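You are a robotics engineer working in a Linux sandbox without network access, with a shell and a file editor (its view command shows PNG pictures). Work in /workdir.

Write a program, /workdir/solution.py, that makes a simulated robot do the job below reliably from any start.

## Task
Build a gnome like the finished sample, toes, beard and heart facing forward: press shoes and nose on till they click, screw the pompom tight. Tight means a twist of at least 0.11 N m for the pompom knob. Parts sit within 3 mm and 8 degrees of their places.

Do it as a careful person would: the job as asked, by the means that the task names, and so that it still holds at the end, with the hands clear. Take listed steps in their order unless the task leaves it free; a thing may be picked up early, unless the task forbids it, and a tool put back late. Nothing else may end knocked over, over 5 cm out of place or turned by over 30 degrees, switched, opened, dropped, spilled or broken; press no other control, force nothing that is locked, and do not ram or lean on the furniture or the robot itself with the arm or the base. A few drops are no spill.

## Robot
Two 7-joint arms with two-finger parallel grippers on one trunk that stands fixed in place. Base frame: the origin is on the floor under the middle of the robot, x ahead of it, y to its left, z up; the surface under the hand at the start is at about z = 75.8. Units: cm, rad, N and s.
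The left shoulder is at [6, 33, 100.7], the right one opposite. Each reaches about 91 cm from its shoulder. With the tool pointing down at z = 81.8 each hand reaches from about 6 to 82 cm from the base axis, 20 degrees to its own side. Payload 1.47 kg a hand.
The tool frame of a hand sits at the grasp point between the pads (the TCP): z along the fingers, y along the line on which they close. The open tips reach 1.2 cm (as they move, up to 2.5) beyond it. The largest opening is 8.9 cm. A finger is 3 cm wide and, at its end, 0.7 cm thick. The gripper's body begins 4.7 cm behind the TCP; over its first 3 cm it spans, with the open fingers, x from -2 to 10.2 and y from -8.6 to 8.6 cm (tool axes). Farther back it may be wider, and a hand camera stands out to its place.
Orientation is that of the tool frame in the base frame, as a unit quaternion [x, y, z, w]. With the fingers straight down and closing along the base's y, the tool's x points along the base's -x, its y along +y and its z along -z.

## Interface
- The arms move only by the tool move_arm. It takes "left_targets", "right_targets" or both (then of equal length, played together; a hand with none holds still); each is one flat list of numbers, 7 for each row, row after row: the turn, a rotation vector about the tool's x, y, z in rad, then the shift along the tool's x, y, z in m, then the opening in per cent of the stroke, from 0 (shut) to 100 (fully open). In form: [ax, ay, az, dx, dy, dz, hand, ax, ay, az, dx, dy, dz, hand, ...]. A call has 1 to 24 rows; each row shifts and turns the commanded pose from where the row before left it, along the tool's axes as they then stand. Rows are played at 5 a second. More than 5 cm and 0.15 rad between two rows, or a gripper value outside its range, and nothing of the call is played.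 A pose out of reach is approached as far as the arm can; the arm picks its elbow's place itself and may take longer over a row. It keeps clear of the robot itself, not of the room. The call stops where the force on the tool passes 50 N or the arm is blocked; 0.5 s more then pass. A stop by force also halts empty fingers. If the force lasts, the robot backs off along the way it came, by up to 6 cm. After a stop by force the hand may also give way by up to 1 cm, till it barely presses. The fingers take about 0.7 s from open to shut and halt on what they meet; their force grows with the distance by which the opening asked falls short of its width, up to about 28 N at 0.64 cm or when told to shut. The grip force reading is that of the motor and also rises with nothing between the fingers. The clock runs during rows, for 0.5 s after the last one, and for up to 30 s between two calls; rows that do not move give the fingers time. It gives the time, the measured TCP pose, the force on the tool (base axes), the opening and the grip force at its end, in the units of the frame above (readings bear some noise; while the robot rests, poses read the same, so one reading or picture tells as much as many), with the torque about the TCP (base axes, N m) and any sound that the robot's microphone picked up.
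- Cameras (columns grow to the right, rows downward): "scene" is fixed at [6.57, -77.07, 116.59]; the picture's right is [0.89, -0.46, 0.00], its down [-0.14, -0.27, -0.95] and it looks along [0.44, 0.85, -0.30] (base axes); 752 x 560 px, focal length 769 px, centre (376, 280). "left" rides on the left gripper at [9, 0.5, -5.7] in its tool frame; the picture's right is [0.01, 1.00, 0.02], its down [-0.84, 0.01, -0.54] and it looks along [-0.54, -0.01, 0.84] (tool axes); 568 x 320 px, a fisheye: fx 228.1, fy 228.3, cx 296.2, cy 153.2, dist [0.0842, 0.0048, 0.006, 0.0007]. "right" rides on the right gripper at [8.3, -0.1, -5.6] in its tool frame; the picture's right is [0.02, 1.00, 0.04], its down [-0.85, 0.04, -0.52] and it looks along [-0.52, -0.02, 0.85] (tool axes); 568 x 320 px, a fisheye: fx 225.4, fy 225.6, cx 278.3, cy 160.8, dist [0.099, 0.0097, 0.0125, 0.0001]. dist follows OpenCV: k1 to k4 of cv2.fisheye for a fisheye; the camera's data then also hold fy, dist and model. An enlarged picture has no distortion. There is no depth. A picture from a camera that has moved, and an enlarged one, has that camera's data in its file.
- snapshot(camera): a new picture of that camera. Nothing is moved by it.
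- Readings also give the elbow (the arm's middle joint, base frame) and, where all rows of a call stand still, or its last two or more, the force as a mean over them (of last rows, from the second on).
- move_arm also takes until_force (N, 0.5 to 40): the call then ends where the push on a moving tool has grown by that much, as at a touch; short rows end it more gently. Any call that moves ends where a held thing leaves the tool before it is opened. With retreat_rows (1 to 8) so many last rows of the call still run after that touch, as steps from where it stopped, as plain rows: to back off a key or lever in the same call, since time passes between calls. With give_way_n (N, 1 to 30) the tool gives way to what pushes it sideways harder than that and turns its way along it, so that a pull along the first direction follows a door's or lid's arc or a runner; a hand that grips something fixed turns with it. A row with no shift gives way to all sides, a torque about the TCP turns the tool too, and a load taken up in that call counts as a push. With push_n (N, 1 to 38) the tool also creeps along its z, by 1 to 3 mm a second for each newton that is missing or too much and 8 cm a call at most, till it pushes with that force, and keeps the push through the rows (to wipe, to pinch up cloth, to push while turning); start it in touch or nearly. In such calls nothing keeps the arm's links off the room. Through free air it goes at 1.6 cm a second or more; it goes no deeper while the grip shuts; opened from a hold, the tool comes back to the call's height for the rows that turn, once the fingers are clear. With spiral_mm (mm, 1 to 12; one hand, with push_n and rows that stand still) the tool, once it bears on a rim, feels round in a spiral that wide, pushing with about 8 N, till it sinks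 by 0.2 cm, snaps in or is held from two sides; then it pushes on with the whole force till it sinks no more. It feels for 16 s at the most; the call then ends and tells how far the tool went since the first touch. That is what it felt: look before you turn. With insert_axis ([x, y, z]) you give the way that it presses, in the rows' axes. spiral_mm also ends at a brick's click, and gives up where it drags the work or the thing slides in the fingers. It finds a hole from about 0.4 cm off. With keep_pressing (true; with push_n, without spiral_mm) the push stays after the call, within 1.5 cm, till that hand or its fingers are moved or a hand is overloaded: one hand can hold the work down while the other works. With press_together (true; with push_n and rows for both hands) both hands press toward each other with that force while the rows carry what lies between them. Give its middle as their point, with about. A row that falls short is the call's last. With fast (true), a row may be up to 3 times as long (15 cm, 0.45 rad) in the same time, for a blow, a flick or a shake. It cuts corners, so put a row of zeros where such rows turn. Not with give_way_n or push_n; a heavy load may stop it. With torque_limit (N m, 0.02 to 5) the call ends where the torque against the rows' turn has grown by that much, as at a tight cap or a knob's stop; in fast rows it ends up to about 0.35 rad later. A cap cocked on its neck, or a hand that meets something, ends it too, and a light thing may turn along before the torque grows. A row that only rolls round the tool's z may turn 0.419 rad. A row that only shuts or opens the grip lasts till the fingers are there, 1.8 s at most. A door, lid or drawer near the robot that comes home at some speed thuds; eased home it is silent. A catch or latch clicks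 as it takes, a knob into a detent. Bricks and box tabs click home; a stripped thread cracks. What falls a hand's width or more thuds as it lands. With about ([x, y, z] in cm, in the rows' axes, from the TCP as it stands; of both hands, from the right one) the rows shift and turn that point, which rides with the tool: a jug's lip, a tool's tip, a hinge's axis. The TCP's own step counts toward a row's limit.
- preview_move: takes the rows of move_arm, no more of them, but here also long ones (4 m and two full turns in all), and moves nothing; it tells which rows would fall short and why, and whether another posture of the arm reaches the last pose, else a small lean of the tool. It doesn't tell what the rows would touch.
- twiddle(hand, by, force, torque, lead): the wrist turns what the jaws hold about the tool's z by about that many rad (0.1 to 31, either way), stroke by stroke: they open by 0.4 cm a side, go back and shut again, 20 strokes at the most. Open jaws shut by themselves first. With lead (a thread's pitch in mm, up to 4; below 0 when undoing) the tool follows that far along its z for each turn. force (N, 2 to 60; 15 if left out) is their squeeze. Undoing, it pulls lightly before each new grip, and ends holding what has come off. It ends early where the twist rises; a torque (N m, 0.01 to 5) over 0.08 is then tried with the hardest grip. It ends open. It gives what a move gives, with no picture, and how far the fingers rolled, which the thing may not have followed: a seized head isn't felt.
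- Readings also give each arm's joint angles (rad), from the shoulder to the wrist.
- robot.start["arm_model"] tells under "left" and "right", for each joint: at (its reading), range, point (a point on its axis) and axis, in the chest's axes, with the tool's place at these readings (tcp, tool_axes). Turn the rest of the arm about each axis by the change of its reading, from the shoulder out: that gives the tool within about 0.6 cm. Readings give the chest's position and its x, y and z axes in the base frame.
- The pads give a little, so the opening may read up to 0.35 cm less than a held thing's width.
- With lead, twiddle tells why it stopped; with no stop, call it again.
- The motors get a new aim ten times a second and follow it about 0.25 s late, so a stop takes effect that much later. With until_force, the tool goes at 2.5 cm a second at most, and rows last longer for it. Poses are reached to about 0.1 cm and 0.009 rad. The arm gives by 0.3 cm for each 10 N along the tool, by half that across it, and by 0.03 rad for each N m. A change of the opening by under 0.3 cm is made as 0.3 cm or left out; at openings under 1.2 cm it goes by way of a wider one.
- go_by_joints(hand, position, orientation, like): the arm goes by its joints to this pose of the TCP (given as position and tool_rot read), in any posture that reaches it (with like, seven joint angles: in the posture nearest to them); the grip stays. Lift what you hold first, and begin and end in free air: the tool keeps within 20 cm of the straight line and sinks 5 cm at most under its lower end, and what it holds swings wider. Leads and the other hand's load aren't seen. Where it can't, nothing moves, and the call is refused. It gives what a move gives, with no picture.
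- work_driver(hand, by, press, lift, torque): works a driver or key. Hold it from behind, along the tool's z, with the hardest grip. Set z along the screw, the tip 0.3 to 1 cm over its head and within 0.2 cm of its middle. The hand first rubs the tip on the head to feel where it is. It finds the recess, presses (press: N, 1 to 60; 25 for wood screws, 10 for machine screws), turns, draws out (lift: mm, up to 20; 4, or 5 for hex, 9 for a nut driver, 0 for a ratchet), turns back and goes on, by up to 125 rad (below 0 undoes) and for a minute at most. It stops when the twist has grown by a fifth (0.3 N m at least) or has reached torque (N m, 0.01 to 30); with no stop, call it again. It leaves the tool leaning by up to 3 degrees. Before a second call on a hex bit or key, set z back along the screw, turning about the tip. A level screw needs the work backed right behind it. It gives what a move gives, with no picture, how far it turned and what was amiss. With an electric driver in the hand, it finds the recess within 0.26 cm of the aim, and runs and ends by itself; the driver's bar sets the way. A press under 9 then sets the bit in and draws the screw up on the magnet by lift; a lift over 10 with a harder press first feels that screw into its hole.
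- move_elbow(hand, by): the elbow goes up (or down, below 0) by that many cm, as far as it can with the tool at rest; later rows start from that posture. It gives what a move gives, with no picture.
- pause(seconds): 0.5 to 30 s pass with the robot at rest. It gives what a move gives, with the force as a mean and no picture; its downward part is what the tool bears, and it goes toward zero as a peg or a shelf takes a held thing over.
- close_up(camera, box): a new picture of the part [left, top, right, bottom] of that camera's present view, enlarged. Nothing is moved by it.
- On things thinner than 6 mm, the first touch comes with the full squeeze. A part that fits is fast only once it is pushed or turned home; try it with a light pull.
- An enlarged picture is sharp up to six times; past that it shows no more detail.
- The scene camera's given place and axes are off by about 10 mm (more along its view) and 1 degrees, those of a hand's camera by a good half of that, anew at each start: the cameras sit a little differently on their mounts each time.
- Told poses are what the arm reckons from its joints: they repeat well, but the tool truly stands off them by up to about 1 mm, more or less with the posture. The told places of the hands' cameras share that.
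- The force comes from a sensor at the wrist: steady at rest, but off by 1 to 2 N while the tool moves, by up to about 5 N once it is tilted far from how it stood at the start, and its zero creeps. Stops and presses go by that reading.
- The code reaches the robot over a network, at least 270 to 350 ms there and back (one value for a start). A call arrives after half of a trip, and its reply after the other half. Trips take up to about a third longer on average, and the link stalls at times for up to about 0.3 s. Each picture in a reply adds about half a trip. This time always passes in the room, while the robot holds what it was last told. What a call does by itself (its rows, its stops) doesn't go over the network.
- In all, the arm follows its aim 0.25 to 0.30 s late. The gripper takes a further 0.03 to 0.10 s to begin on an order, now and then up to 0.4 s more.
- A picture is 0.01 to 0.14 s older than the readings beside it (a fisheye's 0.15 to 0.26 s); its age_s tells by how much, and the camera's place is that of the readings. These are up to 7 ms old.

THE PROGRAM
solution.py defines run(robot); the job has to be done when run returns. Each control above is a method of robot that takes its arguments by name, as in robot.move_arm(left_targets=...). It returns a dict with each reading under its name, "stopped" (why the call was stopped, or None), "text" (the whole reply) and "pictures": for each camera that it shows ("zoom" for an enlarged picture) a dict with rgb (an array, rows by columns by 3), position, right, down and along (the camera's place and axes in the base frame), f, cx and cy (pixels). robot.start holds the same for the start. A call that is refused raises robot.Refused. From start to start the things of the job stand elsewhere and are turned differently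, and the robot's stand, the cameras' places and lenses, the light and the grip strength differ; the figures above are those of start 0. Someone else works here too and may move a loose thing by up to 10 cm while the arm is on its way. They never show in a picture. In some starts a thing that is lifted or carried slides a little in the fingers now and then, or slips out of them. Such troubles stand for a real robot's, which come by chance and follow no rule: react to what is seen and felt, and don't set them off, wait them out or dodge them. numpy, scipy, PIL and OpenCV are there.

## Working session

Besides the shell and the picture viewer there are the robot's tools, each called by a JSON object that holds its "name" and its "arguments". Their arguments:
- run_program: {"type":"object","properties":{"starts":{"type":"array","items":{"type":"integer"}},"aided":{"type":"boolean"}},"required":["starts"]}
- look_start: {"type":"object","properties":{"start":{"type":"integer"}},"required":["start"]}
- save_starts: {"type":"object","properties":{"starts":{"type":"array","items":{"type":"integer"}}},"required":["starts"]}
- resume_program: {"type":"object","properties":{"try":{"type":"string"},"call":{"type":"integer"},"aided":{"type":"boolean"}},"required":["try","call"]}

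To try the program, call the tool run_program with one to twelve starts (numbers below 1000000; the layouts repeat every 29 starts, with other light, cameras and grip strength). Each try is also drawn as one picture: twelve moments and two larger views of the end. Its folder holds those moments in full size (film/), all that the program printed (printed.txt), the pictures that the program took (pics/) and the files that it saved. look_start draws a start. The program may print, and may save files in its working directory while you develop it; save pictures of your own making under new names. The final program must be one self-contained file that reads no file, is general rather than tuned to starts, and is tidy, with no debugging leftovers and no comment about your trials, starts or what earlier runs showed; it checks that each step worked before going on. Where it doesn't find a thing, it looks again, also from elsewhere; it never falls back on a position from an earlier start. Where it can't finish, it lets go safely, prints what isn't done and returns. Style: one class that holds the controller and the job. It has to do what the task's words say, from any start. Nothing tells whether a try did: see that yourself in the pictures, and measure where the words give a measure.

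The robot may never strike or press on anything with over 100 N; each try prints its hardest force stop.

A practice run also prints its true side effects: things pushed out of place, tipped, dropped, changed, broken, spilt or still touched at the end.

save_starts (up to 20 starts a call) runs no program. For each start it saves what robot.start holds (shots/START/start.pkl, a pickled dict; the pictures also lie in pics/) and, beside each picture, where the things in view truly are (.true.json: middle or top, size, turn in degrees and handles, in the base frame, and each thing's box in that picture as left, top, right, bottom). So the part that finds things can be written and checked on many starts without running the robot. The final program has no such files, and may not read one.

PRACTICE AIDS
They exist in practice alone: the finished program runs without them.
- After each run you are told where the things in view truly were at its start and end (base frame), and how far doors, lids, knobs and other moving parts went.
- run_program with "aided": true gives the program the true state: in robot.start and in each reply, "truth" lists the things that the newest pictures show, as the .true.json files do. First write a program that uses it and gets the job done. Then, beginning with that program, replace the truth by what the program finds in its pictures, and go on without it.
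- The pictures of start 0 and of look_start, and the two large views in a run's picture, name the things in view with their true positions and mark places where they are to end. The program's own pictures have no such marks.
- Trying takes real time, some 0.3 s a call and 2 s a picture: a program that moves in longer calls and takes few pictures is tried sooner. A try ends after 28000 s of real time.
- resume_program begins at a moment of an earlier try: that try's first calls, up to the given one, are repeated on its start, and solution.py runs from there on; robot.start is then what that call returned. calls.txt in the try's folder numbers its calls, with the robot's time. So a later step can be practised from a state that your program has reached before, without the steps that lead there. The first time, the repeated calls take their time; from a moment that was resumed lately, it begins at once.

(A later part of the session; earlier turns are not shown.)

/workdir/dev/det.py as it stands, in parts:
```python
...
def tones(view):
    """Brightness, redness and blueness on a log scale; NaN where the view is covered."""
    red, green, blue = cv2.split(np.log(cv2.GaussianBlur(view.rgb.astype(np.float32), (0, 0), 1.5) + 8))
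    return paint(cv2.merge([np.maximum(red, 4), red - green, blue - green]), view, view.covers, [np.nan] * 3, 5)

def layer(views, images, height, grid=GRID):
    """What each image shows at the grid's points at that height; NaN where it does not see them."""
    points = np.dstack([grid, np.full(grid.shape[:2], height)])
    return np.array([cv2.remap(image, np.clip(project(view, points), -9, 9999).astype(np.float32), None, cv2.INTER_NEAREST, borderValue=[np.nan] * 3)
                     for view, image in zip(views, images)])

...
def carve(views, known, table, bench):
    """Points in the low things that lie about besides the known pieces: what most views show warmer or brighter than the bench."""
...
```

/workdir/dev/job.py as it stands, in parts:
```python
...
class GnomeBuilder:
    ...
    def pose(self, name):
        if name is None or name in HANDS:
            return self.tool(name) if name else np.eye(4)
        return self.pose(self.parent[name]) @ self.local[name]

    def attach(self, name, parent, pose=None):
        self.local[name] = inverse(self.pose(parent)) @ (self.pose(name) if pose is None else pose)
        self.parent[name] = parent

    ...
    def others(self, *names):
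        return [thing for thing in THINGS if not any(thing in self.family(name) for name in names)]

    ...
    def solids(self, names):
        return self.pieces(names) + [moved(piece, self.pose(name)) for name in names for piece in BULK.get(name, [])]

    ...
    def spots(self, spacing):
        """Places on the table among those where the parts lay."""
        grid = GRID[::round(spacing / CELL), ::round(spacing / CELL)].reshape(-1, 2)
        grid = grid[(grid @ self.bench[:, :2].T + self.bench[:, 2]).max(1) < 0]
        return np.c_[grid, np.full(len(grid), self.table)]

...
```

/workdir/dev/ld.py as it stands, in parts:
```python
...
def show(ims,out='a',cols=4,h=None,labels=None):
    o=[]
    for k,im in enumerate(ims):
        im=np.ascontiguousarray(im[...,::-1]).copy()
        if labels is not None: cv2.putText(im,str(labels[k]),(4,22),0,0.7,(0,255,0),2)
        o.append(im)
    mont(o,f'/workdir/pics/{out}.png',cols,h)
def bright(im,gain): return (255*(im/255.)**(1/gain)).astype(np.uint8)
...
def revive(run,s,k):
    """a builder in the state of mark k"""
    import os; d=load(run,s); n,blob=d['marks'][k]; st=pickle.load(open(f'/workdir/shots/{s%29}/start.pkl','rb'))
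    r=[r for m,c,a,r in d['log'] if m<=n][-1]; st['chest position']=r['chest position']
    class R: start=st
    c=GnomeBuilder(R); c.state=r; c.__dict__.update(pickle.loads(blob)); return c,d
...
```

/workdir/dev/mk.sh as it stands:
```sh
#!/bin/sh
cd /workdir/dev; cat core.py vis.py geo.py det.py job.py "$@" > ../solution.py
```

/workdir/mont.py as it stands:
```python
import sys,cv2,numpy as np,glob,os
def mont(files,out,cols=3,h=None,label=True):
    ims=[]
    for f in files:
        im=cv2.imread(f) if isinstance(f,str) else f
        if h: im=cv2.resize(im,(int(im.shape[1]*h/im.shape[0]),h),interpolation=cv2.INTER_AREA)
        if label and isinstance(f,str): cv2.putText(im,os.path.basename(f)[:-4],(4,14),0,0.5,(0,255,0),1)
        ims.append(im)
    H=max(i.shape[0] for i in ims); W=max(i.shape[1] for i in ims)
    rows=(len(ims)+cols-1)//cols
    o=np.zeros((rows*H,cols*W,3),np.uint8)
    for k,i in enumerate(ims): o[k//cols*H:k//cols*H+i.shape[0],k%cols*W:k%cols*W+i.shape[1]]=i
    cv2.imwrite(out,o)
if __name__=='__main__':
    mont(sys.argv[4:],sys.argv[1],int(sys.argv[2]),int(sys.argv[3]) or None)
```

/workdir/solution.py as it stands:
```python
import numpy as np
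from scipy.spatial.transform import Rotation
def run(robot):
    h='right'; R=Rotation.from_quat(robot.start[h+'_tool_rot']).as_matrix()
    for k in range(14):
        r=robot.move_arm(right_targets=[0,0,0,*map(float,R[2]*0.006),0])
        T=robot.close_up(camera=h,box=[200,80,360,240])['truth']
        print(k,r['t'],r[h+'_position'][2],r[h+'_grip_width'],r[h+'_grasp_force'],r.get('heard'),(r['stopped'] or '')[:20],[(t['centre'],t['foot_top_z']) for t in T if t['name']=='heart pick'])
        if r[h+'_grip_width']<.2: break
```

```bash
cd /workdir/dev; cat aid.py rundev.py ld.py st.py lg.sh t_dev.py mock.py; ls ..; ls ../tries 2>/dev/null | tail -30; df -h /workdir | tail -1
```

```text
import pickle,time,traceback
np.set_printoptions(suppress=True,linewidth=200,precision=2)
def column(xy,z0,z1,r):
    return lathe(*[(0.01,z1),(r,z1),(r,z0)],at=frame((*xy,0)),sides=int(8+r*8))
KEYS={'log slice base':'base','gnome body':'body','gnome beard':'beard','gnome hat':'hat','heart pick':'heart','gnome shoe':'shoe','gnome nose':'nose','pompom knob':'pompom','finished sample gnome':'sample','drying stand':'stand','sample sign':'sign'}
def truth_poses(T):
    out={}
    for t in T:
        key=KEYS.get(t['name'])
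        if key is None or 'size' not in t: continue
        if key=='shoe': key='shoe2' if 'shoe1' in out else 'shoe1'
        p=frame((*t['centre'][:2],t['foot_top_z'][0]),yawed(t['yaw']-90))
        if key[:4]=='shoe': p=p@frame((-0.65,0,0))
        if key=='beard': p=p@frame((-0.6,0,4.3))
        if key=='heart': p=frame(t['centre'],p[:3,:3]@ALONG_X)@frame((0,0,-5.95))
        out[key]=p
    return out

class Dev(GnomeBuilder):
    def __init__(self,robot):
        self.log,self.pics,self.fits,self.n,self.marks,self.ids=[],[],[],0,[],[]
        self.out=open('log.txt','w'); self.truth=None
        super().__init__(robot)
    def say(self,*a): print('#%d t%.0f'%(self.n,self.state['t']),*a,file=self.out,flush=True)
    def call(self,control,**a):
        self.n+=1
        try: stopped=super().call(control,**a)
        except Refusal as e: self.say('-- refused',e,a if control!='move_arm' else ''); raise
        r=self.state
        self.log.append((self.n,control,a,{k:v for k,v in r.items() if k not in('pictures','text','truth')}))
        extra=[l[:110] for l in r['text'].split('\n') if l.strip() and not l.startswith(('stops so far','t:','left_','right_','chest','left joints','right joints'))]
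        if extra:
            h=a.get('hand') or ('left' if 'left_targets' in a else 'right'); self.show(h,'   '+control[:4],extra)
        return stopped
    def show(self,h,tag='',extra=()):
        r=self.state
        self.say(tag,h[0],np.array(r[h+'_position']),'F',r[h+'_contact_force'],'tw %.2f'%self.twist(h),'w',r[h+'_grip_width'],*extra)
    def picture(self,hand,middle,half):
        zoom=self.robot.close_up
        class R:
            def close_up(_,**a): r=zoom(**a); self.truth=r.get('truth'); return r
        robot,self.robot=self.robot,R()
        try: v=super().picture(hand,middle,half)
        finally: self.robot=robot
        self.n+=1; self.ids.append(v.rgb)
        self.pics.append(dict(jpg=cv2.imencode('.jpg',v.rgb[...,::-1],[1,92])[1],pose=v.pose,f=v.f,centre=v.centre,tag='#%d'%self.n,hand=hand,tool={h:self.tool(h) for h in HANDS},width={h:self.width(h) for h in HANDS},fixed=hand in self.fix,balls=self.posed(OTHER[hand],self.joints(OTHER[hand]))[1][0,7:20],truth=self.truth))
        return v
    def against(self,name,pose):
        P=[p for n,p in truth_poses(self.truth or []).items() if kind(n)==kind(name)]
        T=[t for t in self.truth or [] if KEYS.get(t['name'])==kind(name) and 'size' in t]
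        if not T: return ''
        c=carry(pose,CENTRES[kind(name)]); t=min(T,key=lambda t:np.linalg.norm(c-t['centre']))
        return 'err %s'%(c-t['centre']).round(1)+(' %.0f'%((yaw_of(pose)-t['yaw']+270)%360-180) if SYMMETRY[kind(name)]<3 else '')
    def refine(self,name,views,spread,about,swell=0.0,guesses=()):
        before=self.pose(name); f=super().refine(name,views,spread,about,swell,guesses)
        idx=[[k for k,p in enumerate(self.ids) if p is v.rgb][0] for v in views]
        self.fits.append(dict(name=name,idx=idx,before=before,fit=tuple(f),spread=spread,about=about,swell=swell,poses={n:self.pose(n) for n in THINGS},family=self.family(name),eyes=[v.pose for v in views]))
        d=inverse(before)@f.pose
        self.say('  fit%d'%(len(self.fits)-1),name,self.parent[name],f.pose[:3,3].round(2),'%.1f'%yaw_of(f.pose),'d',d[:3,3].round(2),np.degrees(turn_of(d[:3,:3])).round(1),'sup %.2f len %.0f'%f[2:],self.against(name,f.pose))
        return f
    def identify(self,name,views):
        super().identify(name,views); self.say('  found',name,self.pose(name)[:3,3],'%.0f'%yaw_of(self.pose(name)),'up',self.pose(name)[2,:3])
    def tour(self,hand,ahead):
        v=super().tour(hand,ahead); self.say('  tour',hand,'edge %.0f table %.2f'%(self.edge[hand],self.table)); return v
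    def feed(self,hand,goal,limit,step=0.2):
        k=len(self.log); p0=self.tool(hand)[:3,3]; f0=self.force(hand); ax=unit((goal-self.aim[hand])[:3,3])
        push=super().feed(hand,goal,limit,step)
        self.say('  feed',' '.join('%.2f:%.0f'%((r[hand+'_position']-p0)@ax,(f0-r[hand+'_contact_force'])@ax) for *_,r in self.log[k:]),*['h %.2f'%self.height(n) for n in self.load(hand)[:1]])
        return push
    def spin(self,hand,angle,**o):
        s=super().spin(hand,angle,**o)
        if angle>0: self.show(hand,'  spin %.2f'%angle)
        return s
    def mark(self,what):
        self.say('==',what)
        self.marks.append((self.n,pickle.dumps({k:getattr(self,k) for k in 'aim exit opening lens mount fix edge table floor parent local clutter bench faults swell clicks clicked done'.split() if k!='lens'})))
    def install(self,name):
        self.mark(name)
        try: super().install(name)
        except Trouble as e: self.say('!!',e); raise
    surveys=0
    def survey(self):
        self.surveys+=1
        if self.surveys>5: raise SystemError('too many surveys')
        super().survey()
    def post_watcher(self,name): self.say('-- watcher'); super().post_watcher(name); self.say('  shift',self.watcher)
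    def inspect(self,name): self.say('  inspect'); super().inspect(name)
    def squeeze(self): self.say('-- squeeze'); return super().squeeze()
    def grip(self,hand,opening):
        w=super().grip(hand,opening)
        if opening==0 and w>.2: self.show(hand,'  grip',['G',self.state[hand+'_grasp_force'],'tilt %.0f'%np.degrees(np.arcsin(-self.tool(hand)[2,0]))])
        return w
    def clear_hands(self):
        try: super().clear_hands()
        except Trouble as e: self.say('!! clear',e); raise
    def set_down(self,name,takes):
        self.say('-- set down',name); super().set_down(name,takes)
    def save(self):
        pickle.dump({'pics':self.pics,'log':self.log,'truth':self.robot.start.get('truth'),'fix':self.fix,'mount':self.mount,'fits':self.fits,'marks':self.marks},open('data.pkl','wb'))
CENTRES={'base':(0,0,10.72),'sample':(0,0,11.5),'body':(0,0,3.3),'hat':(0,0,4.4),'beard':(.55,0,-.85),'heart':(0,0,5.95),'shoe':(.65,0,1.05),'nose':(0,0,1),'pompom':(0,0,1.4)}
def run(robot):
    c=Dev(robot)
    try: c.build()
    except SystemError as e: print(e)
    finally: c.say('end'); c.save()
import sys,pickle,glob; sys.path.insert(0,'/workdir')
exec(compile(''.join(open(f'/workdir/dev/{f}.py').read() for f in 'core vis geo det job aid'.split()),'/workdir/solution.py','exec'))
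from mont import mont
def load(run,start='*'):
    d=pickle.load(open(glob.glob(f'/workdir/runs/{int(run):03d}_start{start}/data.pkl')[0],'rb'))
    for p in d['pics']:
        pose=p['pose'] if p['fixed'] or p['hand'] not in d['fix'] else p['pose']@d['fix'][p['hand']]
        p['view']=View(cv2.imdecode(p['jpg'],1)[...,::-1].copy(),pose,p['f'],p['centre'],[b for h in HANDS for b in hand_blockers(p['tool'][h],p['width'][h])[6*(h==p['hand']):]]+[ball_blocker(b) for b in p.get('balls',[])])
    return d
def show(ims,out='a',cols=4,h=None,labels=None):
    o=[]
    for k,im in enumerate(ims):
        im=np.ascontiguousarray(im[...,::-1]).copy()
        if labels is not None: cv2.putText(im,str(labels[k]),(4,22),0,0.7,(0,255,0),2)
        o.append(im)
    mont(o,f'/workdir/pics/{out}.png',cols,h)
def bright(im,gain): return (255*(im/255.)**(1/gain)).astype(np.uint8)
def showp(P,idx,out='a',cols=4,h=None,gain=1):
    show([bright(P[i]['view'].rgb,gain) for i in idx],out,cols,h,[f"{i} {P[i]['tag']}" for i in idx])
def rect(view,o,a,b,ra,rb,ppc=30,grid=1.0,gain=1.0):
    u=np.arange(ra[0],ra[1],1/ppc); v=np.arange(rb[1],rb[0],-1/ppc)
    X=np.array(o)+u[None,:,None]*np.array(a)+v[:,None,None]*np.array(b)
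    uv=project(view,X).astype(np.float32)
    im=bright(cv2.remap(view.rgb,uv[...,0],uv[...,1],cv2.INTER_CUBIC),gain)
    if grid:
        ov=im.copy()
        for k in np.arange(np.ceil(ra[0]/grid),ra[1]/grid):
            x=int(round((k*grid-ra[0])*ppc)); cv2.line(ov,(x,0),(x,len(v)),(0,255,255) if k else (255,0,0),1)
        for k in np.arange(np.ceil(rb[0]/grid),rb[1]/grid):
            y=int(round((rb[1]-k*grid)*ppc)); cv2.line(ov,(0,y),(len(u),y),(0,255,255) if k else (255,0,0),1)
        im=cv2.addWeighted(im,0.75,ov,0.25,0)
        st=max(1,int(np.ceil(34/(ppc*grid))))
        for k in np.arange(np.ceil(ra[0]/grid),ra[1]/grid):
            if k%st==0: cv2.putText(im,'%g'%round(k*grid,2),(int((k*grid-ra[0])*ppc)-6,len(v)-4),0,0.4,(255,255,0),1)
        for k in np.arange(np.ceil(rb[0]/grid),rb[1]/grid):
            if k%st==0: cv2.putText(im,'%g'%round(k*grid,2),(0,int((rb[1]-k*grid)*ppc)+4),0,0.4,(255,255,0),1)
    return im
def fit_case(d,k):
    """shape and covered views of logged fit k"""
    f=d['fits'][k]; P=f['poses']; back=inverse(P[f['name']])
    shape=[moved(p,back@P[n]) for n in f['family'] for p in SHAPES[kind(n)]]
    oth=[moved(p,P[n]) for n in P if n not in f['family'] and not np.allclose(P[n],NOWHERE) for p in SHAPES[kind(n)]+BULK.get(n,[])]
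    oth+=[moved(p,P['heart']) for p in BULK['heart']]
    V=[d['pics'][i]['view'] for i in f['idx']]
    return f,shape,[v._replace(covers=v.covers+oth,pose=e) for v,e in zip(V,f.get('eyes',[v.pose for v in V]))]
def drawn(view,shape,poses,gain=1.5):
    im=bright(view.rgb,gain).copy()
    for pose,col in zip(poses,[(0,255,0),(255,0,255),(0,255,255)]):
        for p in project(view,seen_outline(view,[moved(q,pose) for q in shape],0.12)[0]):
            cv2.circle(im,tuple(np.rint(p*16).astype(int).tolist()),16,col,-1,cv2.LINE_AA,4)
    return im
def showf(d,ks,out='a',cols=4,h=None,gain=1.5):
    ims,lab=[],[]
    for k in ks:
        f,shape,views=fit_case(d,k)
        for v,i in zip(views,f['idx']): ims.append(drawn(v,shape,[f['fit'][0]],gain)); lab.append(f"f{k} {d['pics'][i]['tag']}")
    show(ims,out,cols,h,lab)
def calls(d,a,b):
    for n,c,arg,r in d['log']:
        if a<=n<=b:
            h=arg.get('hand') or ('left' if 'left_targets' in arg else 'right'); R=Rotation.from_quat(r[h+'_tool_rot']).as_matrix()
            print(n,'t%.0f'%r['t'],c[:4],h[0],np.array(r[h+'_position']),'z',R[:,2].round(2),'F',r[h+'_contact_force'],'w',r[h+'_grip_width'],r[h+'_grasp_force'],r.get('heard') or '',(r['stopped'] or '')[:50])
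def story(d,names,tol=0.25,ytol=2.5):
    """changes of the true places over the pictures"""
    last={}
    for p in d['pics']:
        o=''
        for t in p['truth'] or []:
            k=KEYS.get(t['name'])
            if k in names and 'size' in t:
                if k not in last or np.linalg.norm(np.subtract(t['centre'],last[k]['centre']))>tol or abs((t['yaw']-last[k]['yaw']+180)%360-180)>ytol:
                    last[k]=t; o+=' %s%s %.0f'%(k,t['centre'],t['yaw'])
        if o: print(p['tag'],o)
def revive(run,s,k):
    """a builder in the state of mark k"""
    import os; d=load(run,s); n,blob=d['marks'][k]; st=pickle.load(open(f'/workdir/shots/{s%29}/start.pkl','rb'))
    r=[r for m,c,a,r in d['log'] if m<=n][-1]; st['chest position']=r['chest position']
    class R: start=st
    c=GnomeBuilder(R); c.state=r; c.__dict__.update(pickle.loads(blob)); return c,d
def misses(d,k,gain=1.2,size=800):
    f,shape,views=fit_case(d,k); dbg={}; fit=fit_pose(shape,f['fit'][0],views,[.002]*3+[.02]*3+[.01],None,f['fit'][1],dbg); i=0; ims=[]
    for v,(P,N) in zip(views,dbg['keep']):
        z=size/568; im=cv2.resize(bright(v.rgb,gain),None,fx=z,fy=z)
        for p,g,t in zip(project(v,P),dbg['good'][i:],dbg['top'][i:]):
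            cv2.circle(im,tuple(np.rint(((p+.5)*z-.5)*16).astype(int).tolist()),14,(0,255,0) if g else (255,0,0) if t>4 else (0,80,255),-1,cv2.LINE_AA,4)
        i+=len(P); ims.append(im)
    return ims
# one line per start: tries per insertion, troubles, weakest supports
import sys,re,glob
for f in sorted(glob.glob(f'/workdir/runs/{int(sys.argv[1]):03d}_start*/log.txt')):
    o=f.split('start')[1][:-8]+':'; 
    for l in open(f):
        w=l.split()
        if w[2]=='==': o+=' |'+w[3][:2]+w[3][-1]
        elif w[2]=='feed' and w[-2]=='h':
            o+='x' if int(w[-3].split(':')[1])>=2 and .6<float(w[-1])<19.6 else '.'
        elif w[2]=='!!': o+=' <%s %s>'%(w[0],' '.join(w[3:])[:34])
        elif w[2]=='--': o+='['+w[3][:2]+']'
        elif 'snap' in l: o+='*'
        elif w[2][:3]=='fit':
            s=float(w[w.index('sup')+1])
            if s<.66: o+=' (%s %s %.2f)'%(w[2][3:],w[3][:3],s)
    print(o)
#!/bin/sh
# compact log: lg.sh run start
sed -e 's/stops so far: [0-9]*, the hardest at [0-9]* N//' /workdir/runs/$(printf %03d $1)_start$2/log.txt | grep -vE '^#[0-9]+ t[0-9]+ +(move|go_b) .* w [0-9.]+ *$' | grep -v ' found ' | sed -e 's/  */ /g; s/-0\. /0 /g; s/0\. /0 /g; s/\[ /[/g; s/ \]/]/g' | cut -c1-170
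import sys; sys.argv=['x']; __name__='m'
exec(open('mock.py').read())
class MD(Mock,Dev):
    def call(s,c,**a):
        s.robot.st['text']='x'; return super().call(c,**a)
c=MD(Robot(2)); c.s=2; c.build(); c.save(); os.remove('data.pkl'); os.remove('log.txt')
import sys,os; sys.path.insert(0,'/workdir')
exec(compile(''.join(open(f'/workdir/dev/{f}.py').read() for f in 'core vis geo det job aid'.split()),'/workdir/solution.py','exec'))
os.chdir('/workdir')
from lib_truth import things,start
class Robot:
    class Refused(Exception): pass
    def __init__(s,n):
        s.start=start(n); s.st=dict(s.start,left_grasp_force=25,right_grasp_force=25); s.arm={h:read_arm(s.start,h) for h in HANDS}; s.cmd={}; s.stop={h:0 for h in HANDS}; s.n=0
        for h in HANDS: s.put(h,forward(s.arm[h],np.array(s.st[h+'_joint angles']))[0][0],s.st[h+'_joint angles'])
    def put(s,h,pose,like):
        s.cmd[h]=pose; q=solve_joints(s.arm[h],pose[None],[like],8)[0][0]; p=forward(s.arm[h],q)[0][0]
        s.st={**s.st,h+'_joint angles':q,h+'_position':p[:3,3],h+'_tool_rot':Rotation.from_matrix(p[:3,:3]).as_quat(),'stopped':None}
        return s.st
    def go_by_joints(s,hand,position,like,orientation): s.n+=1; return s.put(hand,frame(position,Rotation.from_quat(orientation).as_matrix()),like)
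    def move_arm(s,**a):
        h='left' if 'left_targets' in a else 'right'; s.n+=1
        for r in np.reshape(a[h+'_targets'],(-1,7)):
            s.cmd[h]=s.cmd[h]@frame(r[3:6]*100,turn(r[:3]))
            if abs(r[2])>.1: s.put(h,s.cmd[h],s.st[h+'_joint angles'])
        s.put(h,s.cmd[h],s.st[h+'_joint angles']); s.st[h+'_grip_width']=max(r[6]*FULL/100,s.stop[h])
        if 'torque_limit' in a:
            s.turns=getattr(s,'turns',0)+1
            if s.turns>1: s.st['stopped']='torque'; s.st[h+'_ft_torque']=np.array([0,0,.3])
        return s.st
class Mock(GnomeBuilder):
    o=''
    def survey(c):
        P=truth_poses(things(c.s)); z=c.table=c.floor=P['base'][2,3]; cl=[]
        for h in HANDS: c.park(h)
        for n,p in P.items():
            if kind(n) in SHAPES and n in c.missing(): c.attach(n,None,p)
        if 'sign' in P: cl+=[carry(P['sign'],skin([block((0,0,2),np.array((1.1,4.5,2)))]))]
        if 'stand' in P: cl+=[carry(P['stand'],skin([block((0,0,.7),np.array((4,6.5,.7)))]))]
        c.clutter=np.vstack(cl); c.bench=ConvexHull([c.pose(n)[:2,3] for n in c.others('sample','stand',*c.missing())]).equations; c.attach('stand',None,P['beard'])
        c.done|=set(c.missing())-{'sample'}
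        if os.environ.get('TOUR'):
            c.floor=z+25
            for h in HANDS: c.edge[h]=np.clip(P['beard'][0,3]+8,52,80); c.fix[h]=np.eye(4); c.tour(h,0)
            c.floor=z
    def look(c,*a): return View(0,np.eye(4),0,0)
    def watch(c,h,n,p,hd,*a):
        super().watch(h,n,p,hd,*a); e=p.mean(0)-(c.tool(h)@c.mount[h])[:3,3]
        if os.environ.get('W'): c.o+=' (%d %d)'%(min(abs((np.degrees(np.arctan2(e[1],e[0]))-w+180)%360-180) for w in hd),-np.degrees(np.arcsin(unit(e)[2])))
    def picture(c,*a): pass
    def refine(c,name,*a,**k): return Fit(c.pose(name),0,1,9)
    def grasp(c,name,take):
        c.robot.stop[take.hand]=take.grasp.width; c.o+=' %s:%s%.1f'%(name[:3],take.hand[0],take.cost); super().grasp(name,take)
    def squeeze(c): c.o+=' SQ'; h=super().squeeze(); c.clicked.add('nose'); return h
    def bring(c,name,give): super().bring(name,give); c.o+='>%.1f'%give.cost
    def release(c,name,parent,way): h=c.parent[name]; super().release(name,parent,way); c.robot.stop[h]=0
    def steady(c,h): r=super().steady(h); c.o+=' steady' if r else ' UNSTEADY'; return r
    def set_down(c,name,takes): c.o+=' ['; c.down=1; super().set_down(name,takes); c.down=0; c.o+=']'
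    down=0
    def clear_to(c,h,g): r=super().clear_to(h,g); c.o+='' if r else "'"; return r
    def feed(c,h,goal,limit,step=.2):
        ax=unit((goal-c.aim[h])[:3,3]); d=np.linalg.norm((goal-c.aim[h])[:3,3])
        d=d-.6 if c.down else min(d,c.height(c.load(h)[0])) if c.load(h) else .6
        c.move(h,shifted(c.aim[h],d*ax)); c.clicks+=limit==18; return limit
if __name__=='__main__':
  for s in map(int,sys.argv[1:]):
    c=Mock(Robot(s)); c.s=s; t=time.time(); print=lambda *a:setattr(c,'o',c.o+' <%s>'%a)
    c.build(); sys.stdout.write(f'{s}{c.o} {c.robot.n} calls {time.time()-t:.0f}s\n'.replace(' <the gnome is built>',''))
all.txt
dev
lib_truth.py
mont.py
pics
runs
shots
solution.py
start0
/dev/vda        252G  2.9G   79G   4% /
```

View /workdir/start0/pics/000_scene.png

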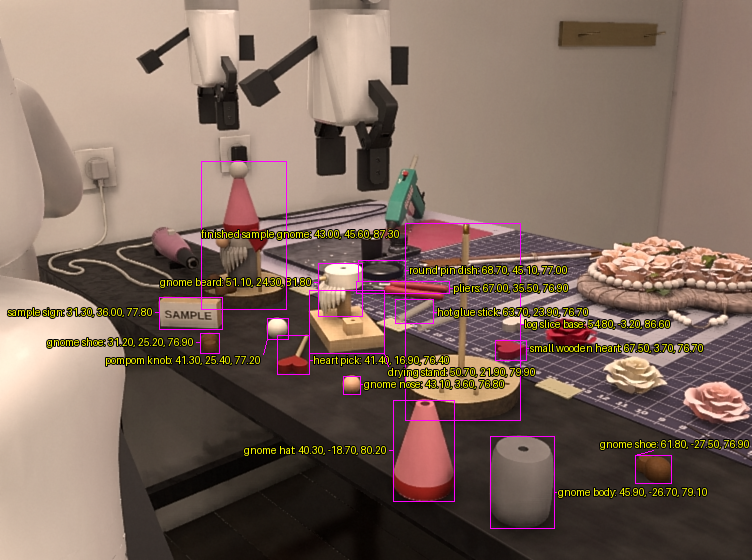

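```bash
cd /workdir/dev; export OMP_NUM_THREADS=1; time python t_dev.py; ls ../runs; cat > t_carve.py <<'E'
exec(open('ld.py').read())
ims=[];lab=[]
for s in (292,294,295,297,300,301):
    c,d=revive(13,s,0)
    P=d['pics'][:18]; views=[p['view'] for k,p in enumerate(P) if k not in (0,9)]
    for n in THINGS:
        c.parent.setdefault(n,None); c.local.setdefault(n,NOWHERE)
    c.attach('stand',None,c.pose('beard'))
    c.bench=ConvexHull([c.pose(name)[:2, 3] for name in c.others("sample")]).equations
    t=time.time(); cl=carve(views,c.solids(THINGS),c.table,c.spots(2)[:,:2]); 
    st=np.array([np.where(np.isfinite(tones(v)),v.rgb,np.nan).astype(np.float32) for v in views])
    im=np.nan_to_num(np.nanmedian(layer(views,st,c.table),0)).astype(np.uint8); im=cv2.resize(bright(im,1.6),None,fx=2,fy=2)
    for p in cl: cv2.circle(im,(int((p[1]+62)/CELL*2),int((p[0]-15)/CELL*2)),1,(0,int(min(255,50*(p[2]-c.table))),255),-1)
    ims.append(im); lab.append(s); print(s,len(cl),time.time()-t)
show(ims,'a',2,None,lab)
E
python t_carve.py 2>&1 | grep -v Warn
```

```text
the gnome is built
003_start0
004_start0
005_start29
006_start0
007_start136
007_start162
007_start33
007_start37
007_start68
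007_start98
008_start0
009_start0
010_start0
011_start0
011_start1
011_start3
012_start292
012_start294
012_start295
012_start296
012_start297
012_start298
012_start299
012_start300
012_start301
012_start302
013_start292
013_start294
013_start295
013_start296
013_start297
013_start298
013_start299
013_start300
013_start301
013_start302
014_start292
015_start295
016_start294
  im=np.nan_to_num(np.nanmedian(layer(views,st,c.table),0)).astype(np.uint8); im=cv2.resize(bright(im,1.6),None,fx=2,fy=2)
292 3597 0.5439968109130859
294 4576 0.3969147205352783
295 4907 0.4005095958709717
297 3094 0.45385146141052246
300 1535 0.4155921936035156
301 2968 0.4213104248046875
real	0m33.814s
user	0m33.416s
sys	0m0.384s
```

View /workdir/pics/a.png

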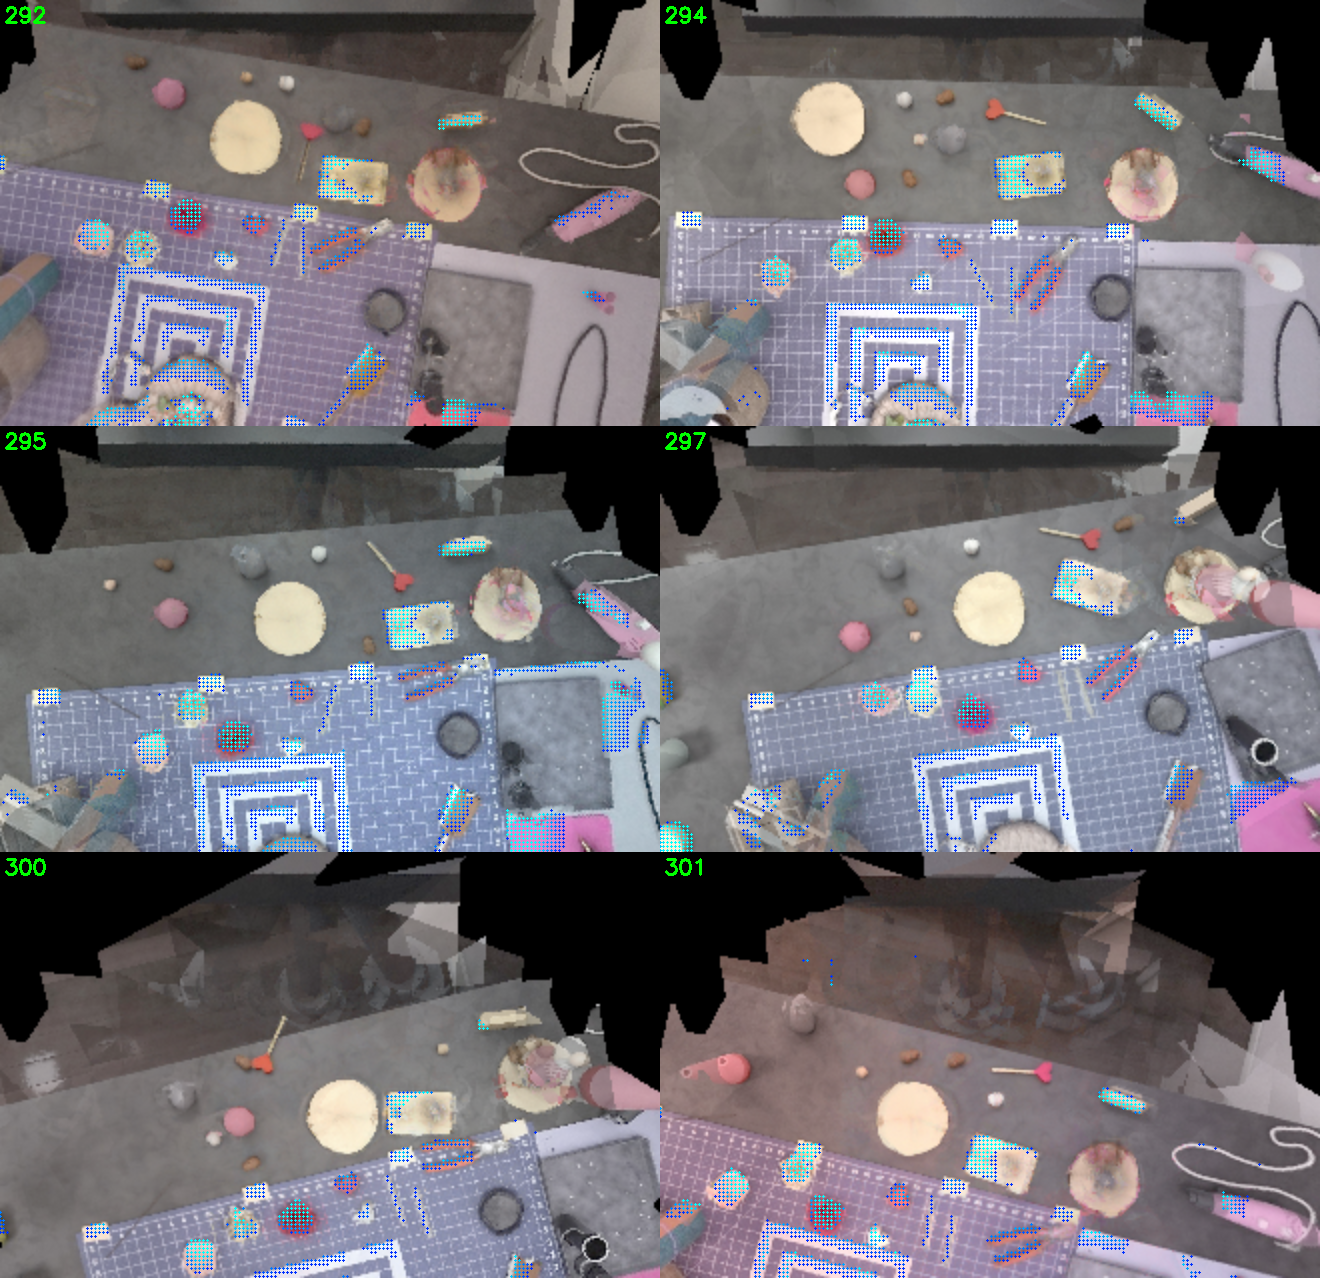

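```bash
cd /workdir/dev; ./mk.sh aid.py rundev.py; cat rundev.py; python -c "import ast;ast.parse(open('../solution.py').read())"
```

```text
def run(robot):
    c=Dev(robot)
    try: c.build()
    except SystemError as e: print(e)
    finally: c.say('end'); c.save()
```

{"name": "run_program", "arguments": {"starts": [303,304,305,306,307,308,309,310], "aided": true}}

```text
start 303: the program ran to its end; ended at 1514 s after 954 calls; force stops 0; side effects: none; picture: runs/017_start303/film.png
truly, at the start (base frame, cm): log slice base middle [60.2, 0.6, 86.1], turned -94.0 degrees; gnome body middle [71.1, 4.5, 78.7], turned -88.0 degrees; gnome beard middle [69.6, 24.3, 81.4], turned -98.0 degrees; gnome hat middle [67.8, -25.8, 79.8], turned 91.0 degrees; heart pick middle [62.8, -17.9, 76.0], turned 89.0 degrees; gnome shoe middle [73.7, -4.3, 76.5], turned 110.0 degrees; gnome shoe middle [53.0, -23.1, 76.5], turned -133.0 degrees; gnome nose middle [55.7, 17.5, 76.4], turned 167.0 degrees; pompom knob middle [59.1, -23.0, 76.8], turned -79.0 degrees; drying stand middle [69.4, 21.8, 79.5], turned -98.0 degrees; sample sign middle [58.4, 39.9, 77.4], turned -91.0 degrees
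truly, at the end (base frame, cm): log slice base middle [60.3, 1.1, 86.1], turned -76.0 degrees; gnome body middle [60.3, 1.3, 80.9], turned -75.0 degrees; gnome beard middle [59.8, 1.1, 83.4], turned -76.0 degrees; gnome hat middle [60.4, 1.3, 91.2], turned -152.0 degrees; heart pick middle [60.8, -4.2, 82.0], turned 109.0 degrees; gnome shoe middle [54.8, 2.0, 78.7], turned -77.0 degrees; gnome shoe middle [55.7, -1.9, 78.7], turned -77.0 degrees; gnome nose middle [56.4, 0.3, 85.7], turned 104.0 degrees; pompom knob middle [60.4, 1.3, 97.0], turned 72.0 degrees; sample sign middle [58.4, 39.9, 77.4], turned -91.0 degrees
truly, parts that move: heat tool switch slides from 0 (shut) to 13 (open) mm: 0 at the start, 0 to 0 on the way, 0 at the end
the gnome is built

start 304: the program ran to its end; ended at 1220 s after 718 calls; force stops 0; side effects: none; picture: runs/017_start304/film.png
truly, at the start (base frame, cm): log slice base middle [46.1, -14.2, 86.6], turned -106.0 degrees; gnome body middle [36.4, -42.4, 79.1], turned -87.0 degrees; gnome beard middle [55.4, 9.1, 81.8], turned -77.0 degrees; gnome hat middle [43.9, -26.9, 80.3], turned 168.0 degrees; heart pick middle [46.0, 1.3, 76.4], turned 43.0 degrees; gnome shoe middle [37.6, -6.2, 76.9], turned 137.0 degrees; gnome shoe middle [45.1, 13.2, 76.9], turned -95.0 degrees; gnome nose middle [35.0, -11.5, 76.9], turned 7.0 degrees; pompom knob middle [37.7, -23.9, 77.2], turned -153.0 degrees; sample sign middle [44.5, 24.9, 77.8], turned -70.0 degrees; finished sample gnome middle [57.0, 25.4, 87.4], turned -115.0 degrees; drying stand middle [56.0, 6.7, 79.9], turned -77.0 degrees; loose rose head middle [57.6, -39.4, 78.0], turned 54.0 degrees; loose rose head middle [65.3, -30.6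, 78.0], turned -122.0 degrees; pliers middle [70.1, 10.5, 76.9], turned 122.0 degrees; small wooden heart middle [67.5, -14.9, 76.7], turned 44.0 degrees
truly, at the end (base frame, cm): log slice base middle [46.6, -13.4, 86.6], turned -89.0 degrees; gnome body middle [36.4, -42.4, 79.1], turned -87.0 degrees; gnome beard middle [55.4, 9.1, 81.8], turned -77.0 degrees; gnome hat middle [43.9, -26.9, 80.3], turned 168.0 degrees; heart pick middle [46.0, 1.3, 76.4], turned 43.0 degrees; gnome shoe middle [41.5, -11.3, 79.1], turned -103.0 degrees; gnome shoe middle [41.5, -15.4, 79.1], turned -89.0 degrees; gnome nose middle [35.0, -11.5, 76.9], turned 7.0 degrees; pompom knob middle [37.7, -23.9, 77.2], turned -153.0 degrees; drying stand middle [56.0, 6.7, 79.9], turned -77.0 degrees; spare floral wire middle [47.6, -58.9, 76.1]; loose rose head middle [57.6, -39.4, 78.0], turned 54.0 degrees
truly, parts that move: heat tool switch slides from 0 (shut) to 13 (open) mm: 0 at the start, 0 to 0 on the way, 0 at the end
shoe2: something is in the left hand's way
shoe2: something is in the left hand's way
shoe2: something is in the left hand's way
shoe2: something is in the left hand's way
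shoe2: something is in the left hand's way
not done: shoe2, body, nose, beard, heart, hat, pompom

start 305: the program ran to its end; ended at 1207 s after 758 calls; force stops 0; side effects: none; picture: runs/017_start305/film.png
truly, at the start (base frame, cm): log slice base middle [57.3, -0.9, 87.3], turned 124.0 degrees; gnome body middle [61.4, -23.1, 79.9], turned 34.0 degrees; gnome beard middle [59.0, 19.2, 82.5], turned -73.0 degrees; gnome hat middle [51.7, -24.3, 81.0], turned 176.0 degrees; heart pick middle [46.0, -4.6, 77.2], turned -5.0 degrees; gnome shoe middle [45.0, 20.8, 77.6], turned -23.0 degrees; gnome shoe middle [60.0, -15.8, 77.6], turned 149.0 degrees; gnome nose middle [46.1, 4.5, 77.6], turned 159.0 degrees; pompom knob middle [50.7, 14.6, 77.9], turned 35.0 degrees; sample sign middle [40.6, 31.7, 78.6], turned -76.0 degrees; finished sample gnome middle [52.1, 34.8, 88.1], turned -69.0 degrees; drying stand middle [59.8, 16.8, 80.7], turned -73.0 degrees; loose rose head middle [78.1, -10.8, 78.8], turned -49.0 degrees
truly, at the end (base frame, cm): log slice base middle [57.6, -1.1, 87.3], turned 124.0 degrees; gnome body middle [57.6, -1.1, 82.1], turned -154.0 degrees; gnome beard middle [58.0, -0.8, 84.5], turned 125.0 degrees; gnome hat middle [57.6, -1.2, 92.4], turned 122.0 degrees; heart pick middle [55.3, 3.8, 83.1], turned 120.0 degrees; gnome shoe middle [60.8, 3.4, 79.8], turned 122.0 degrees; gnome shoe middle [63.0, 0.1, 79.8], turned 123.0 degrees; gnome nose middle [60.8, 1.1, 86.9], turned -55.0 degrees; pompom knob middle [57.5, -1.2, 98.1], turned 139.0 degrees; sample sign middle [40.6, 31.7, 78.6], turned -76.0 degrees; finished sample gnome middle [52.1, 34.8, 88.1], turned -69.0 degrees; heat tool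 switch middle [49.5, 59.7, 82.1], slid to -0.0 (shut 0.0, open 1.3); craft heat tool middle [49.1, 56.8, 79.3], turned -98.0 degrees
truly, parts that move: heat tool switch slides from 0 (shut) to 13 (open) mm: -0 at the start, -0 to -0 on the way, -0 at the end
the gnome is built

start 306: the program ran to its end; ended at 1524 s after 889 calls; force stops 0; side effects: none; picture: runs/017_start306/film.png
truly, at the start (base frame, cm): log slice base middle [47.9, 3.0, 87.1], turned -105.0 degrees; gnome body middle [52.4, -15.5, 79.6], turned 115.0 degrees; gnome beard middle [42.6, 27.4, 82.3], turned -94.0 degrees; gnome hat middle [36.5, -26.2, 80.7], turned -51.0 degrees; heart pick middle [31.4, 6.9, 76.9], turned -124.0 degrees; gnome shoe middle [30.2, 22.0, 77.4], turned -71.0 degrees; gnome shoe middle [35.1, 27.9, 77.4], turned 10.0 degrees; gnome nose middle [39.1, -16.1, 77.3], turned 12.0 degrees; pompom knob middle [51.7, -28.3, 77.7], turned -86.0 degrees; drying stand middle [42.6, 24.9, 80.4], turned -94.0 degrees; finished sample gnome middle [46.7, 46.0, 87.8], turned -80.0 degrees; sample sign middle [37.0, 38.3, 78.3], turned -46.0 degrees; pliers middle [63.8, 34.0, 77.4], turned 116.0 degrees; hot glue stick middle [67.1, 19.4, 77.2], turned 115.0 degrees; small wooden heart middle [59.4, 8.6, 77.2], turned 88.0 degrees; round pin dish middle [73.4, 37.6, 77.5], turned 114.0 degrees
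truly, at the end (base frame, cm): log slice base middle [47.7, 3.2, 87.1], turned -103.0 degrees; gnome body middle [47.8, 3.3, 81.8], turned -137.0 degrees; gnome beard middle [47.2, 3.4, 84.3], turned -103.0 degrees; gnome hat middle [47.8, 3.3, 92.1], turned 26.0 degrees; heart pick middle [45.5, -1.8, 82.9], turned -102.0 degrees; gnome shoe middle [43.2, 6.4, 79.6], turned -103.0 degrees; gnome shoe middle [42.3, 2.4, 79.6], turned -100.0 degrees; gnome nose middle [43.8, 4.2, 86.6], turned -103.0 degrees; pompom knob middle [47.8, 3.2, 97.9], turned 77.0 degrees; finished sample gnome middle [46.7, 46.0, 87.8], turned -80.0 degrees; sample sign middle [37.0, 38.3, 78.3], turned -46.0 degrees; drying stand middle [42.6, 24.9, 80.4], turned -94.0 degrees; spare floral wire middle [54.7, -39.0, 76.5]
truly, parts that move: heat tool switch slides from 0 (shut) to 13 (open) mm: 0 at the start, 0 to 0 on the way, 0 at the end
heart: missed the heart
the gnome is built

start 307: the program ran to its end; ended at 1543 s after 925 calls; force stops 0; side effects: none; picture: runs/017_start307/film.png
truly, at the start (base frame, cm): log slice base middle [53.6, -6.9, 87.2], turned -111.0 degrees; gnome body middle [43.5, -33.3, 79.8], turned -77.0 degrees; gnome beard middle [55.0, 11.6, 82.4], turned -93.0 degrees; gnome hat middle [57.3, -17.9, 80.9], turned -49.0 degrees; heart pick middle [42.3, 6.4, 77.1], turned -15.0 degrees; gnome shoe middle [41.0, -14.9, 77.5], turned 129.0 degrees; gnome shoe middle [35.5, -24.0, 77.5], turned 19.0 degrees; gnome nose middle [43.1, -18.6, 77.5], turned -25.0 degrees; pompom knob middle [46.4, 20.5, 77.8], turned -8.0 degrees; sample sign middle [42.9, 29.7, 78.5], turned -89.0 degrees; drying stand middle [55.0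, 9.1, 80.6], turned -93.0 degrees; finished sample gnome middle [58.6, 32.9, 88.0], turned -84.0 degrees; loose rose head middle [65.6, -26.2, 78.7], turned -118.0 degrees; small wooden heart middle [65.7, -9.2, 77.4], turned 60.0 degrees; loose rose head middle [67.8, -17.9, 78.7], turned -68.0 degrees
truly, at the end (base frame, cm): log slice base middle [53.5, -6.7, 87.2], turned -109.0 degrees; gnome body middle [53.6, -6.6, 82.0], turned -77.0 degrees; gnome beard middle [53.1, -6.4, 84.4], turned -110.0 degrees; gnome hat middle [53.7, -6.7, 92.3], turned 53.0 degrees; heart pick middle [50.9, -11.6, 83.0], turned 70.0 degrees; gnome shoe middle [48.1, -6.8, 79.7], turned -110.0 degrees; gnome shoe middle [49.3, -3.1, 79.7], turned -109.0 degrees; gnome nose middle [49.8, -5.2, 86.8], turned -110.0 degrees; pompom knob middle [53.7, -6.7, 98.0], turned 79.0 degrees; sample sign middle [42.9, 29.7, 78.5], turned -89.0 degrees; spare floral wire middle [52.2, -51.3, 76.7]; finished sample gnome middle [58.6, 32.9, 88.0], turned -84.0 degrees
truly, parts that move: heat tool switch slides from 0 (shut) to 13 (open) mm: -0 at the start, -0 to -0 on the way, -0 at the end
shoe2: missed the shoe
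body: the body slipped out
the gnome is built

start 308: the program ran to its end; ended at 2042 s after 1339 calls; force stops 0; side effects: none; picture: runs/017_start308/film.png
truly, at the start (base frame, cm): log slice base middle [37.9, -10.2, 86.0], turned -82.0 degrees; gnome body middle [30.3, -22.7, 78.5], turned 90.0 degrees; gnome beard middle [41.0, 17.7, 81.2], turned -63.0 degrees; gnome hat middle [41.2, -22.6, 79.7], turned -103.0 degrees; heart pick middle [41.1, 1.9, 75.8], turned 90.0 degrees; gnome shoe middle [28.8, 4.8, 76.3], turned -22.0 degrees; gnome shoe middle [26.8, -7.2, 76.3], turned 134.0 degrees; gnome nose middle [40.3, -47.7, 76.3], turned -174.0 degrees; pompom knob middle [29.2, -37.7, 76.6], turned -167.0 degrees; loose rose head middle [53.0, -30.0, 77.4], turned -99.0 degrees; loose rose head middle [58.2, -39.1, 77.4], turned 172.0 degrees; loose rose head middle [56.4, -21.5, 77.4], turned -65.0 degrees; drying stand middle [41.9, 15.4, 79.3], turned -71.0 degrees; sample sign middle [32.7, 22.6, 77.2], turned -137.0 degrees; spare floral wire middle [47.9, -53.3, 75.7]; hot glue stick middle [56.7, 3.6, 76.1], turned 88.0 degrees
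truly, at the end (base frame, cm): log slice base middle [39.4, -7.7, 86.0], turned -83.0 degrees; gnome body middle [39.5, -7.6, 80.7], turned -65.0 degrees; gnome beard middle [39.0, -7.7, 83.2], turned -82.0 degrees; gnome hat middle [39.6, -7.5, 91.0], turned -111.0 degrees; heart pick middle [39.0, -13.3, 81.8], turned 97.0 degrees; gnome shoe middle [34.1, -6.3, 78.5], turned -81.0 degrees; gnome shoe middle [34.6, -10.2, 78.5], turned -80.0 degrees; gnome nose middle [35.6, -8.1, 85.5], turned -82.0 degrees; pompom knob middle [39.1, -46.0, 76.6], turned -73.0 degrees; finished sample gnome middle [43.0, 31.7, 86.8], turned -95.0 degrees; heat tool switch middle [46.7, 59.9, 80.8], slid to -0.0 (shut 0.0, open 1.3); sample sign middle [32.7, 22.6, 77.2], turned -137.0 degrees; craft heat tool middle [46.8, 56.9, 77.9], turned -87.0 degrees; spare floral wire middle [47.9, -53.3, 75.7]; loose rose head middle [53.0, -30.0, 77.4], turned -99.0 degrees; loose rose head middle [58.2, -39.1, 77.4], turned 172.0 degrees
truly, parts that move: heat tool switch slides from 0 (shut) to 13 (open) mm: -0 at the start, -0 to -0 on the way, -0 at the end
shoe1: the base is not where it was
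shoe1: the shoe did not click
pompom: the pompom slipped out
pompom: the pompom does not go on
pompom: the pompom does not go on
too many surveys

start 309: the program ran to its end; ended at 1272 s after 804 calls; force stops 0; side effects: none; picture: runs/017_start309/film.png
truly, at the start (base frame, cm): log slice base middle [40.2, -8.3, 86.3], turned -152.0 degrees; gnome body middle [45.5, -41.3, 78.9], turned -177.0 degrees; gnome beard middle [44.1, 12.3, 81.5], turned -97.0 degrees; gnome hat middle [35.8, -30.5, 80.0], turned -170.0 degrees; heart pick middle [25.2, 16.0, 76.2], turned 132.0 degrees; gnome shoe middle [30.7, 3.8, 76.6], turned 132.0 degrees; gnome shoe middle [36.0, 11.5, 76.6], turned -122.0 degrees; gnome nose middle [31.6, -19.8, 76.6], turned -50.0 degrees; pompom knob middle [44.1, -26.3, 76.9], turned 29.0 degrees; finished sample gnome middle [42.8, 31.1, 87.1], turned -76.0 degrees; drying stand middle [44.4, 9.8, 79.7], turned -83.0 degrees; loose rose head middle [60.2, -18.6, 77.8], turned -58.0 degrees; small wooden heart middle [55.5, -6.4, 76.5], turned 88.0 degrees; loose rose head middle [58.3, -29.2, 77.8], turned -107.0 degrees; sample sign middle [30.1, 30.7, 77.6], turned -116.0 degrees; pliers middle [61.9, 15.5, 76.6], turned 137.0 degrees
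truly, at the end (base frame, cm): log slice base middle [40.1, -8.1, 86.3], turned -150.0 degrees; gnome body middle [40.2, -8.2, 81.1], turned 95.0 degrees; gnome beard middle [39.9, -7.6, 83.5], turned -150.0 degrees; gnome hat middle [40.3, -8.1, 91.4], turned -126.0 degrees; heart pick middle [34.8, -9.9, 82.1], turned -155.0 degrees; gnome shoe middle [39.4, -2.7, 78.8], turned -150.0 degrees; gnome shoe middle [35.9, -4.6, 78.8], turned -152.0 degrees; gnome nose middle [38.2, -4.6, 85.9], turned -150.0 degrees; pompom knob middle [40.3, -8.2, 97.1], turned 169.0 degrees; finished sample gnome middle [42.8, 31.1, 87.1], turned -76.0 degrees; heat tool switch middle [46.1, 54.4, 81.1], slid to -0.0 (shut 0.0, open 1.3); sample sign middle [30.1, 30.7, 77.6], turned -116.0 degrees; craft heat tool middle [47.7, 51.9, 78.3], turned -57.0 degrees; silicone finger cap middle [53.8, 57.8, 77.4], turned 99.0 degrees; spare floral wire middle [55.6, -50.2, 76.0]
truly, parts that move: heat tool switch slides from 0 (shut) to 13 (open) mm: -0 at the start, -0 to -0 on the way, -0 at the end
the gnome is built

start 310: the program ran to its end; ended at 1476 s after 911 calls; force stops 0; side effects: none; picture: runs/017_start310/film.png
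truly, at the start (base frame, cm): log slice base middle [48.9, 6.8, 86.9], turned 0.0 degrees; gnome body middle [48.0, -17.6, 79.5], turned -62.0 degrees; gnome beard middle [46.3, 32.4, 82.2], turned -63.0 degrees; gnome hat middle [49.6, -7.7, 80.6], turned 115.0 degrees; heart pick middle [34.0, 30.5, 76.8], turned -76.0 degrees; gnome shoe middle [37.0, 2.1, 77.3], turned 103.0 degrees; gnome shoe middle [36.6, 6.2, 77.3], turned -85.0 degrees; gnome nose middle [38.4, 13.2, 77.2], turned -156.0 degrees; pompom knob middle [36.2, 19.4, 77.6], turned 97.0 degrees; finished sample gnome middle [40.5, 45.8, 87.7], turned -61.0 degrees; drying stand middle [46.9, 30.0, 80.3], turned -78.0 degrees; loose rose head middle [67.8, -9.3, 78.4], turned -126.0 degrees; pliers middle [55.4, 35.0, 77.3], turned 108.0 degrees; small wooden heart middle [65.3, 10.5, 77.1], turned 92.0 degrees; heat tool switch middle [37.4, 67.0, 81.7], slid to -0.0 (shut 0.0, open 1.3); sample sign middle [27.1, 39.2, 78.2], turned -76.0 degrees
truly, at the end (base frame, cm): log slice base middle [49.1, 6.7, 86.9], turned 1.0 degrees; gnome body middle [49.1, 6.8, 81.7], turned 133.0 degrees; gnome beard middle [46.5, 32.5, 82.2], turned -74.0 degrees; gnome hat middle [49.6, -7.7, 80.6], turned 115.0 degrees; heart pick middle [34.0, 30.5, 76.8], turned -76.0 degrees; gnome shoe middle [51.2, 1.6, 79.5], turned 1.0 degrees; gnome shoe middle [47.2, 1.5, 79.5], turned 0.0 degrees; gnome nose middle [37.4, 25.9, 77.3], turned 13.0 degrees; pompom knob middle [36.2, 19.4, 77.6], turned 97.0 degrees; finished sample gnome middle [40.5, 45.8, 87.7], turned -61.0 degrees; sample sign middle [27.1, 39.2, 78.2], turned -76.0 degrees; heat tool switch middle [37.4, 67.0, 81.7], slid to -0.0 (shut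 0.0, open 1.3); craft heat tool middle [36.2, 64.3, 78.9], turned -112.0 degrees; drying stand middle [46.9, 30.1, 80.3], turned -78.0 degrees; pliers middle [55.4, 35.0, 77.3], turned 108.0 degrees
truly, parts that move: heat tool switch slides from 0 (shut) to 13 (open) mm: -0 at the start, -0 to -0 on the way, -0 at the end
nose: missed the beard
nose: missed the nose
nose: stopped in row 1 (right hand): the held thing left the tool; the commanded pose is now the measured one
nose: missed the nose
nose: missed the nose
too many surveys
```

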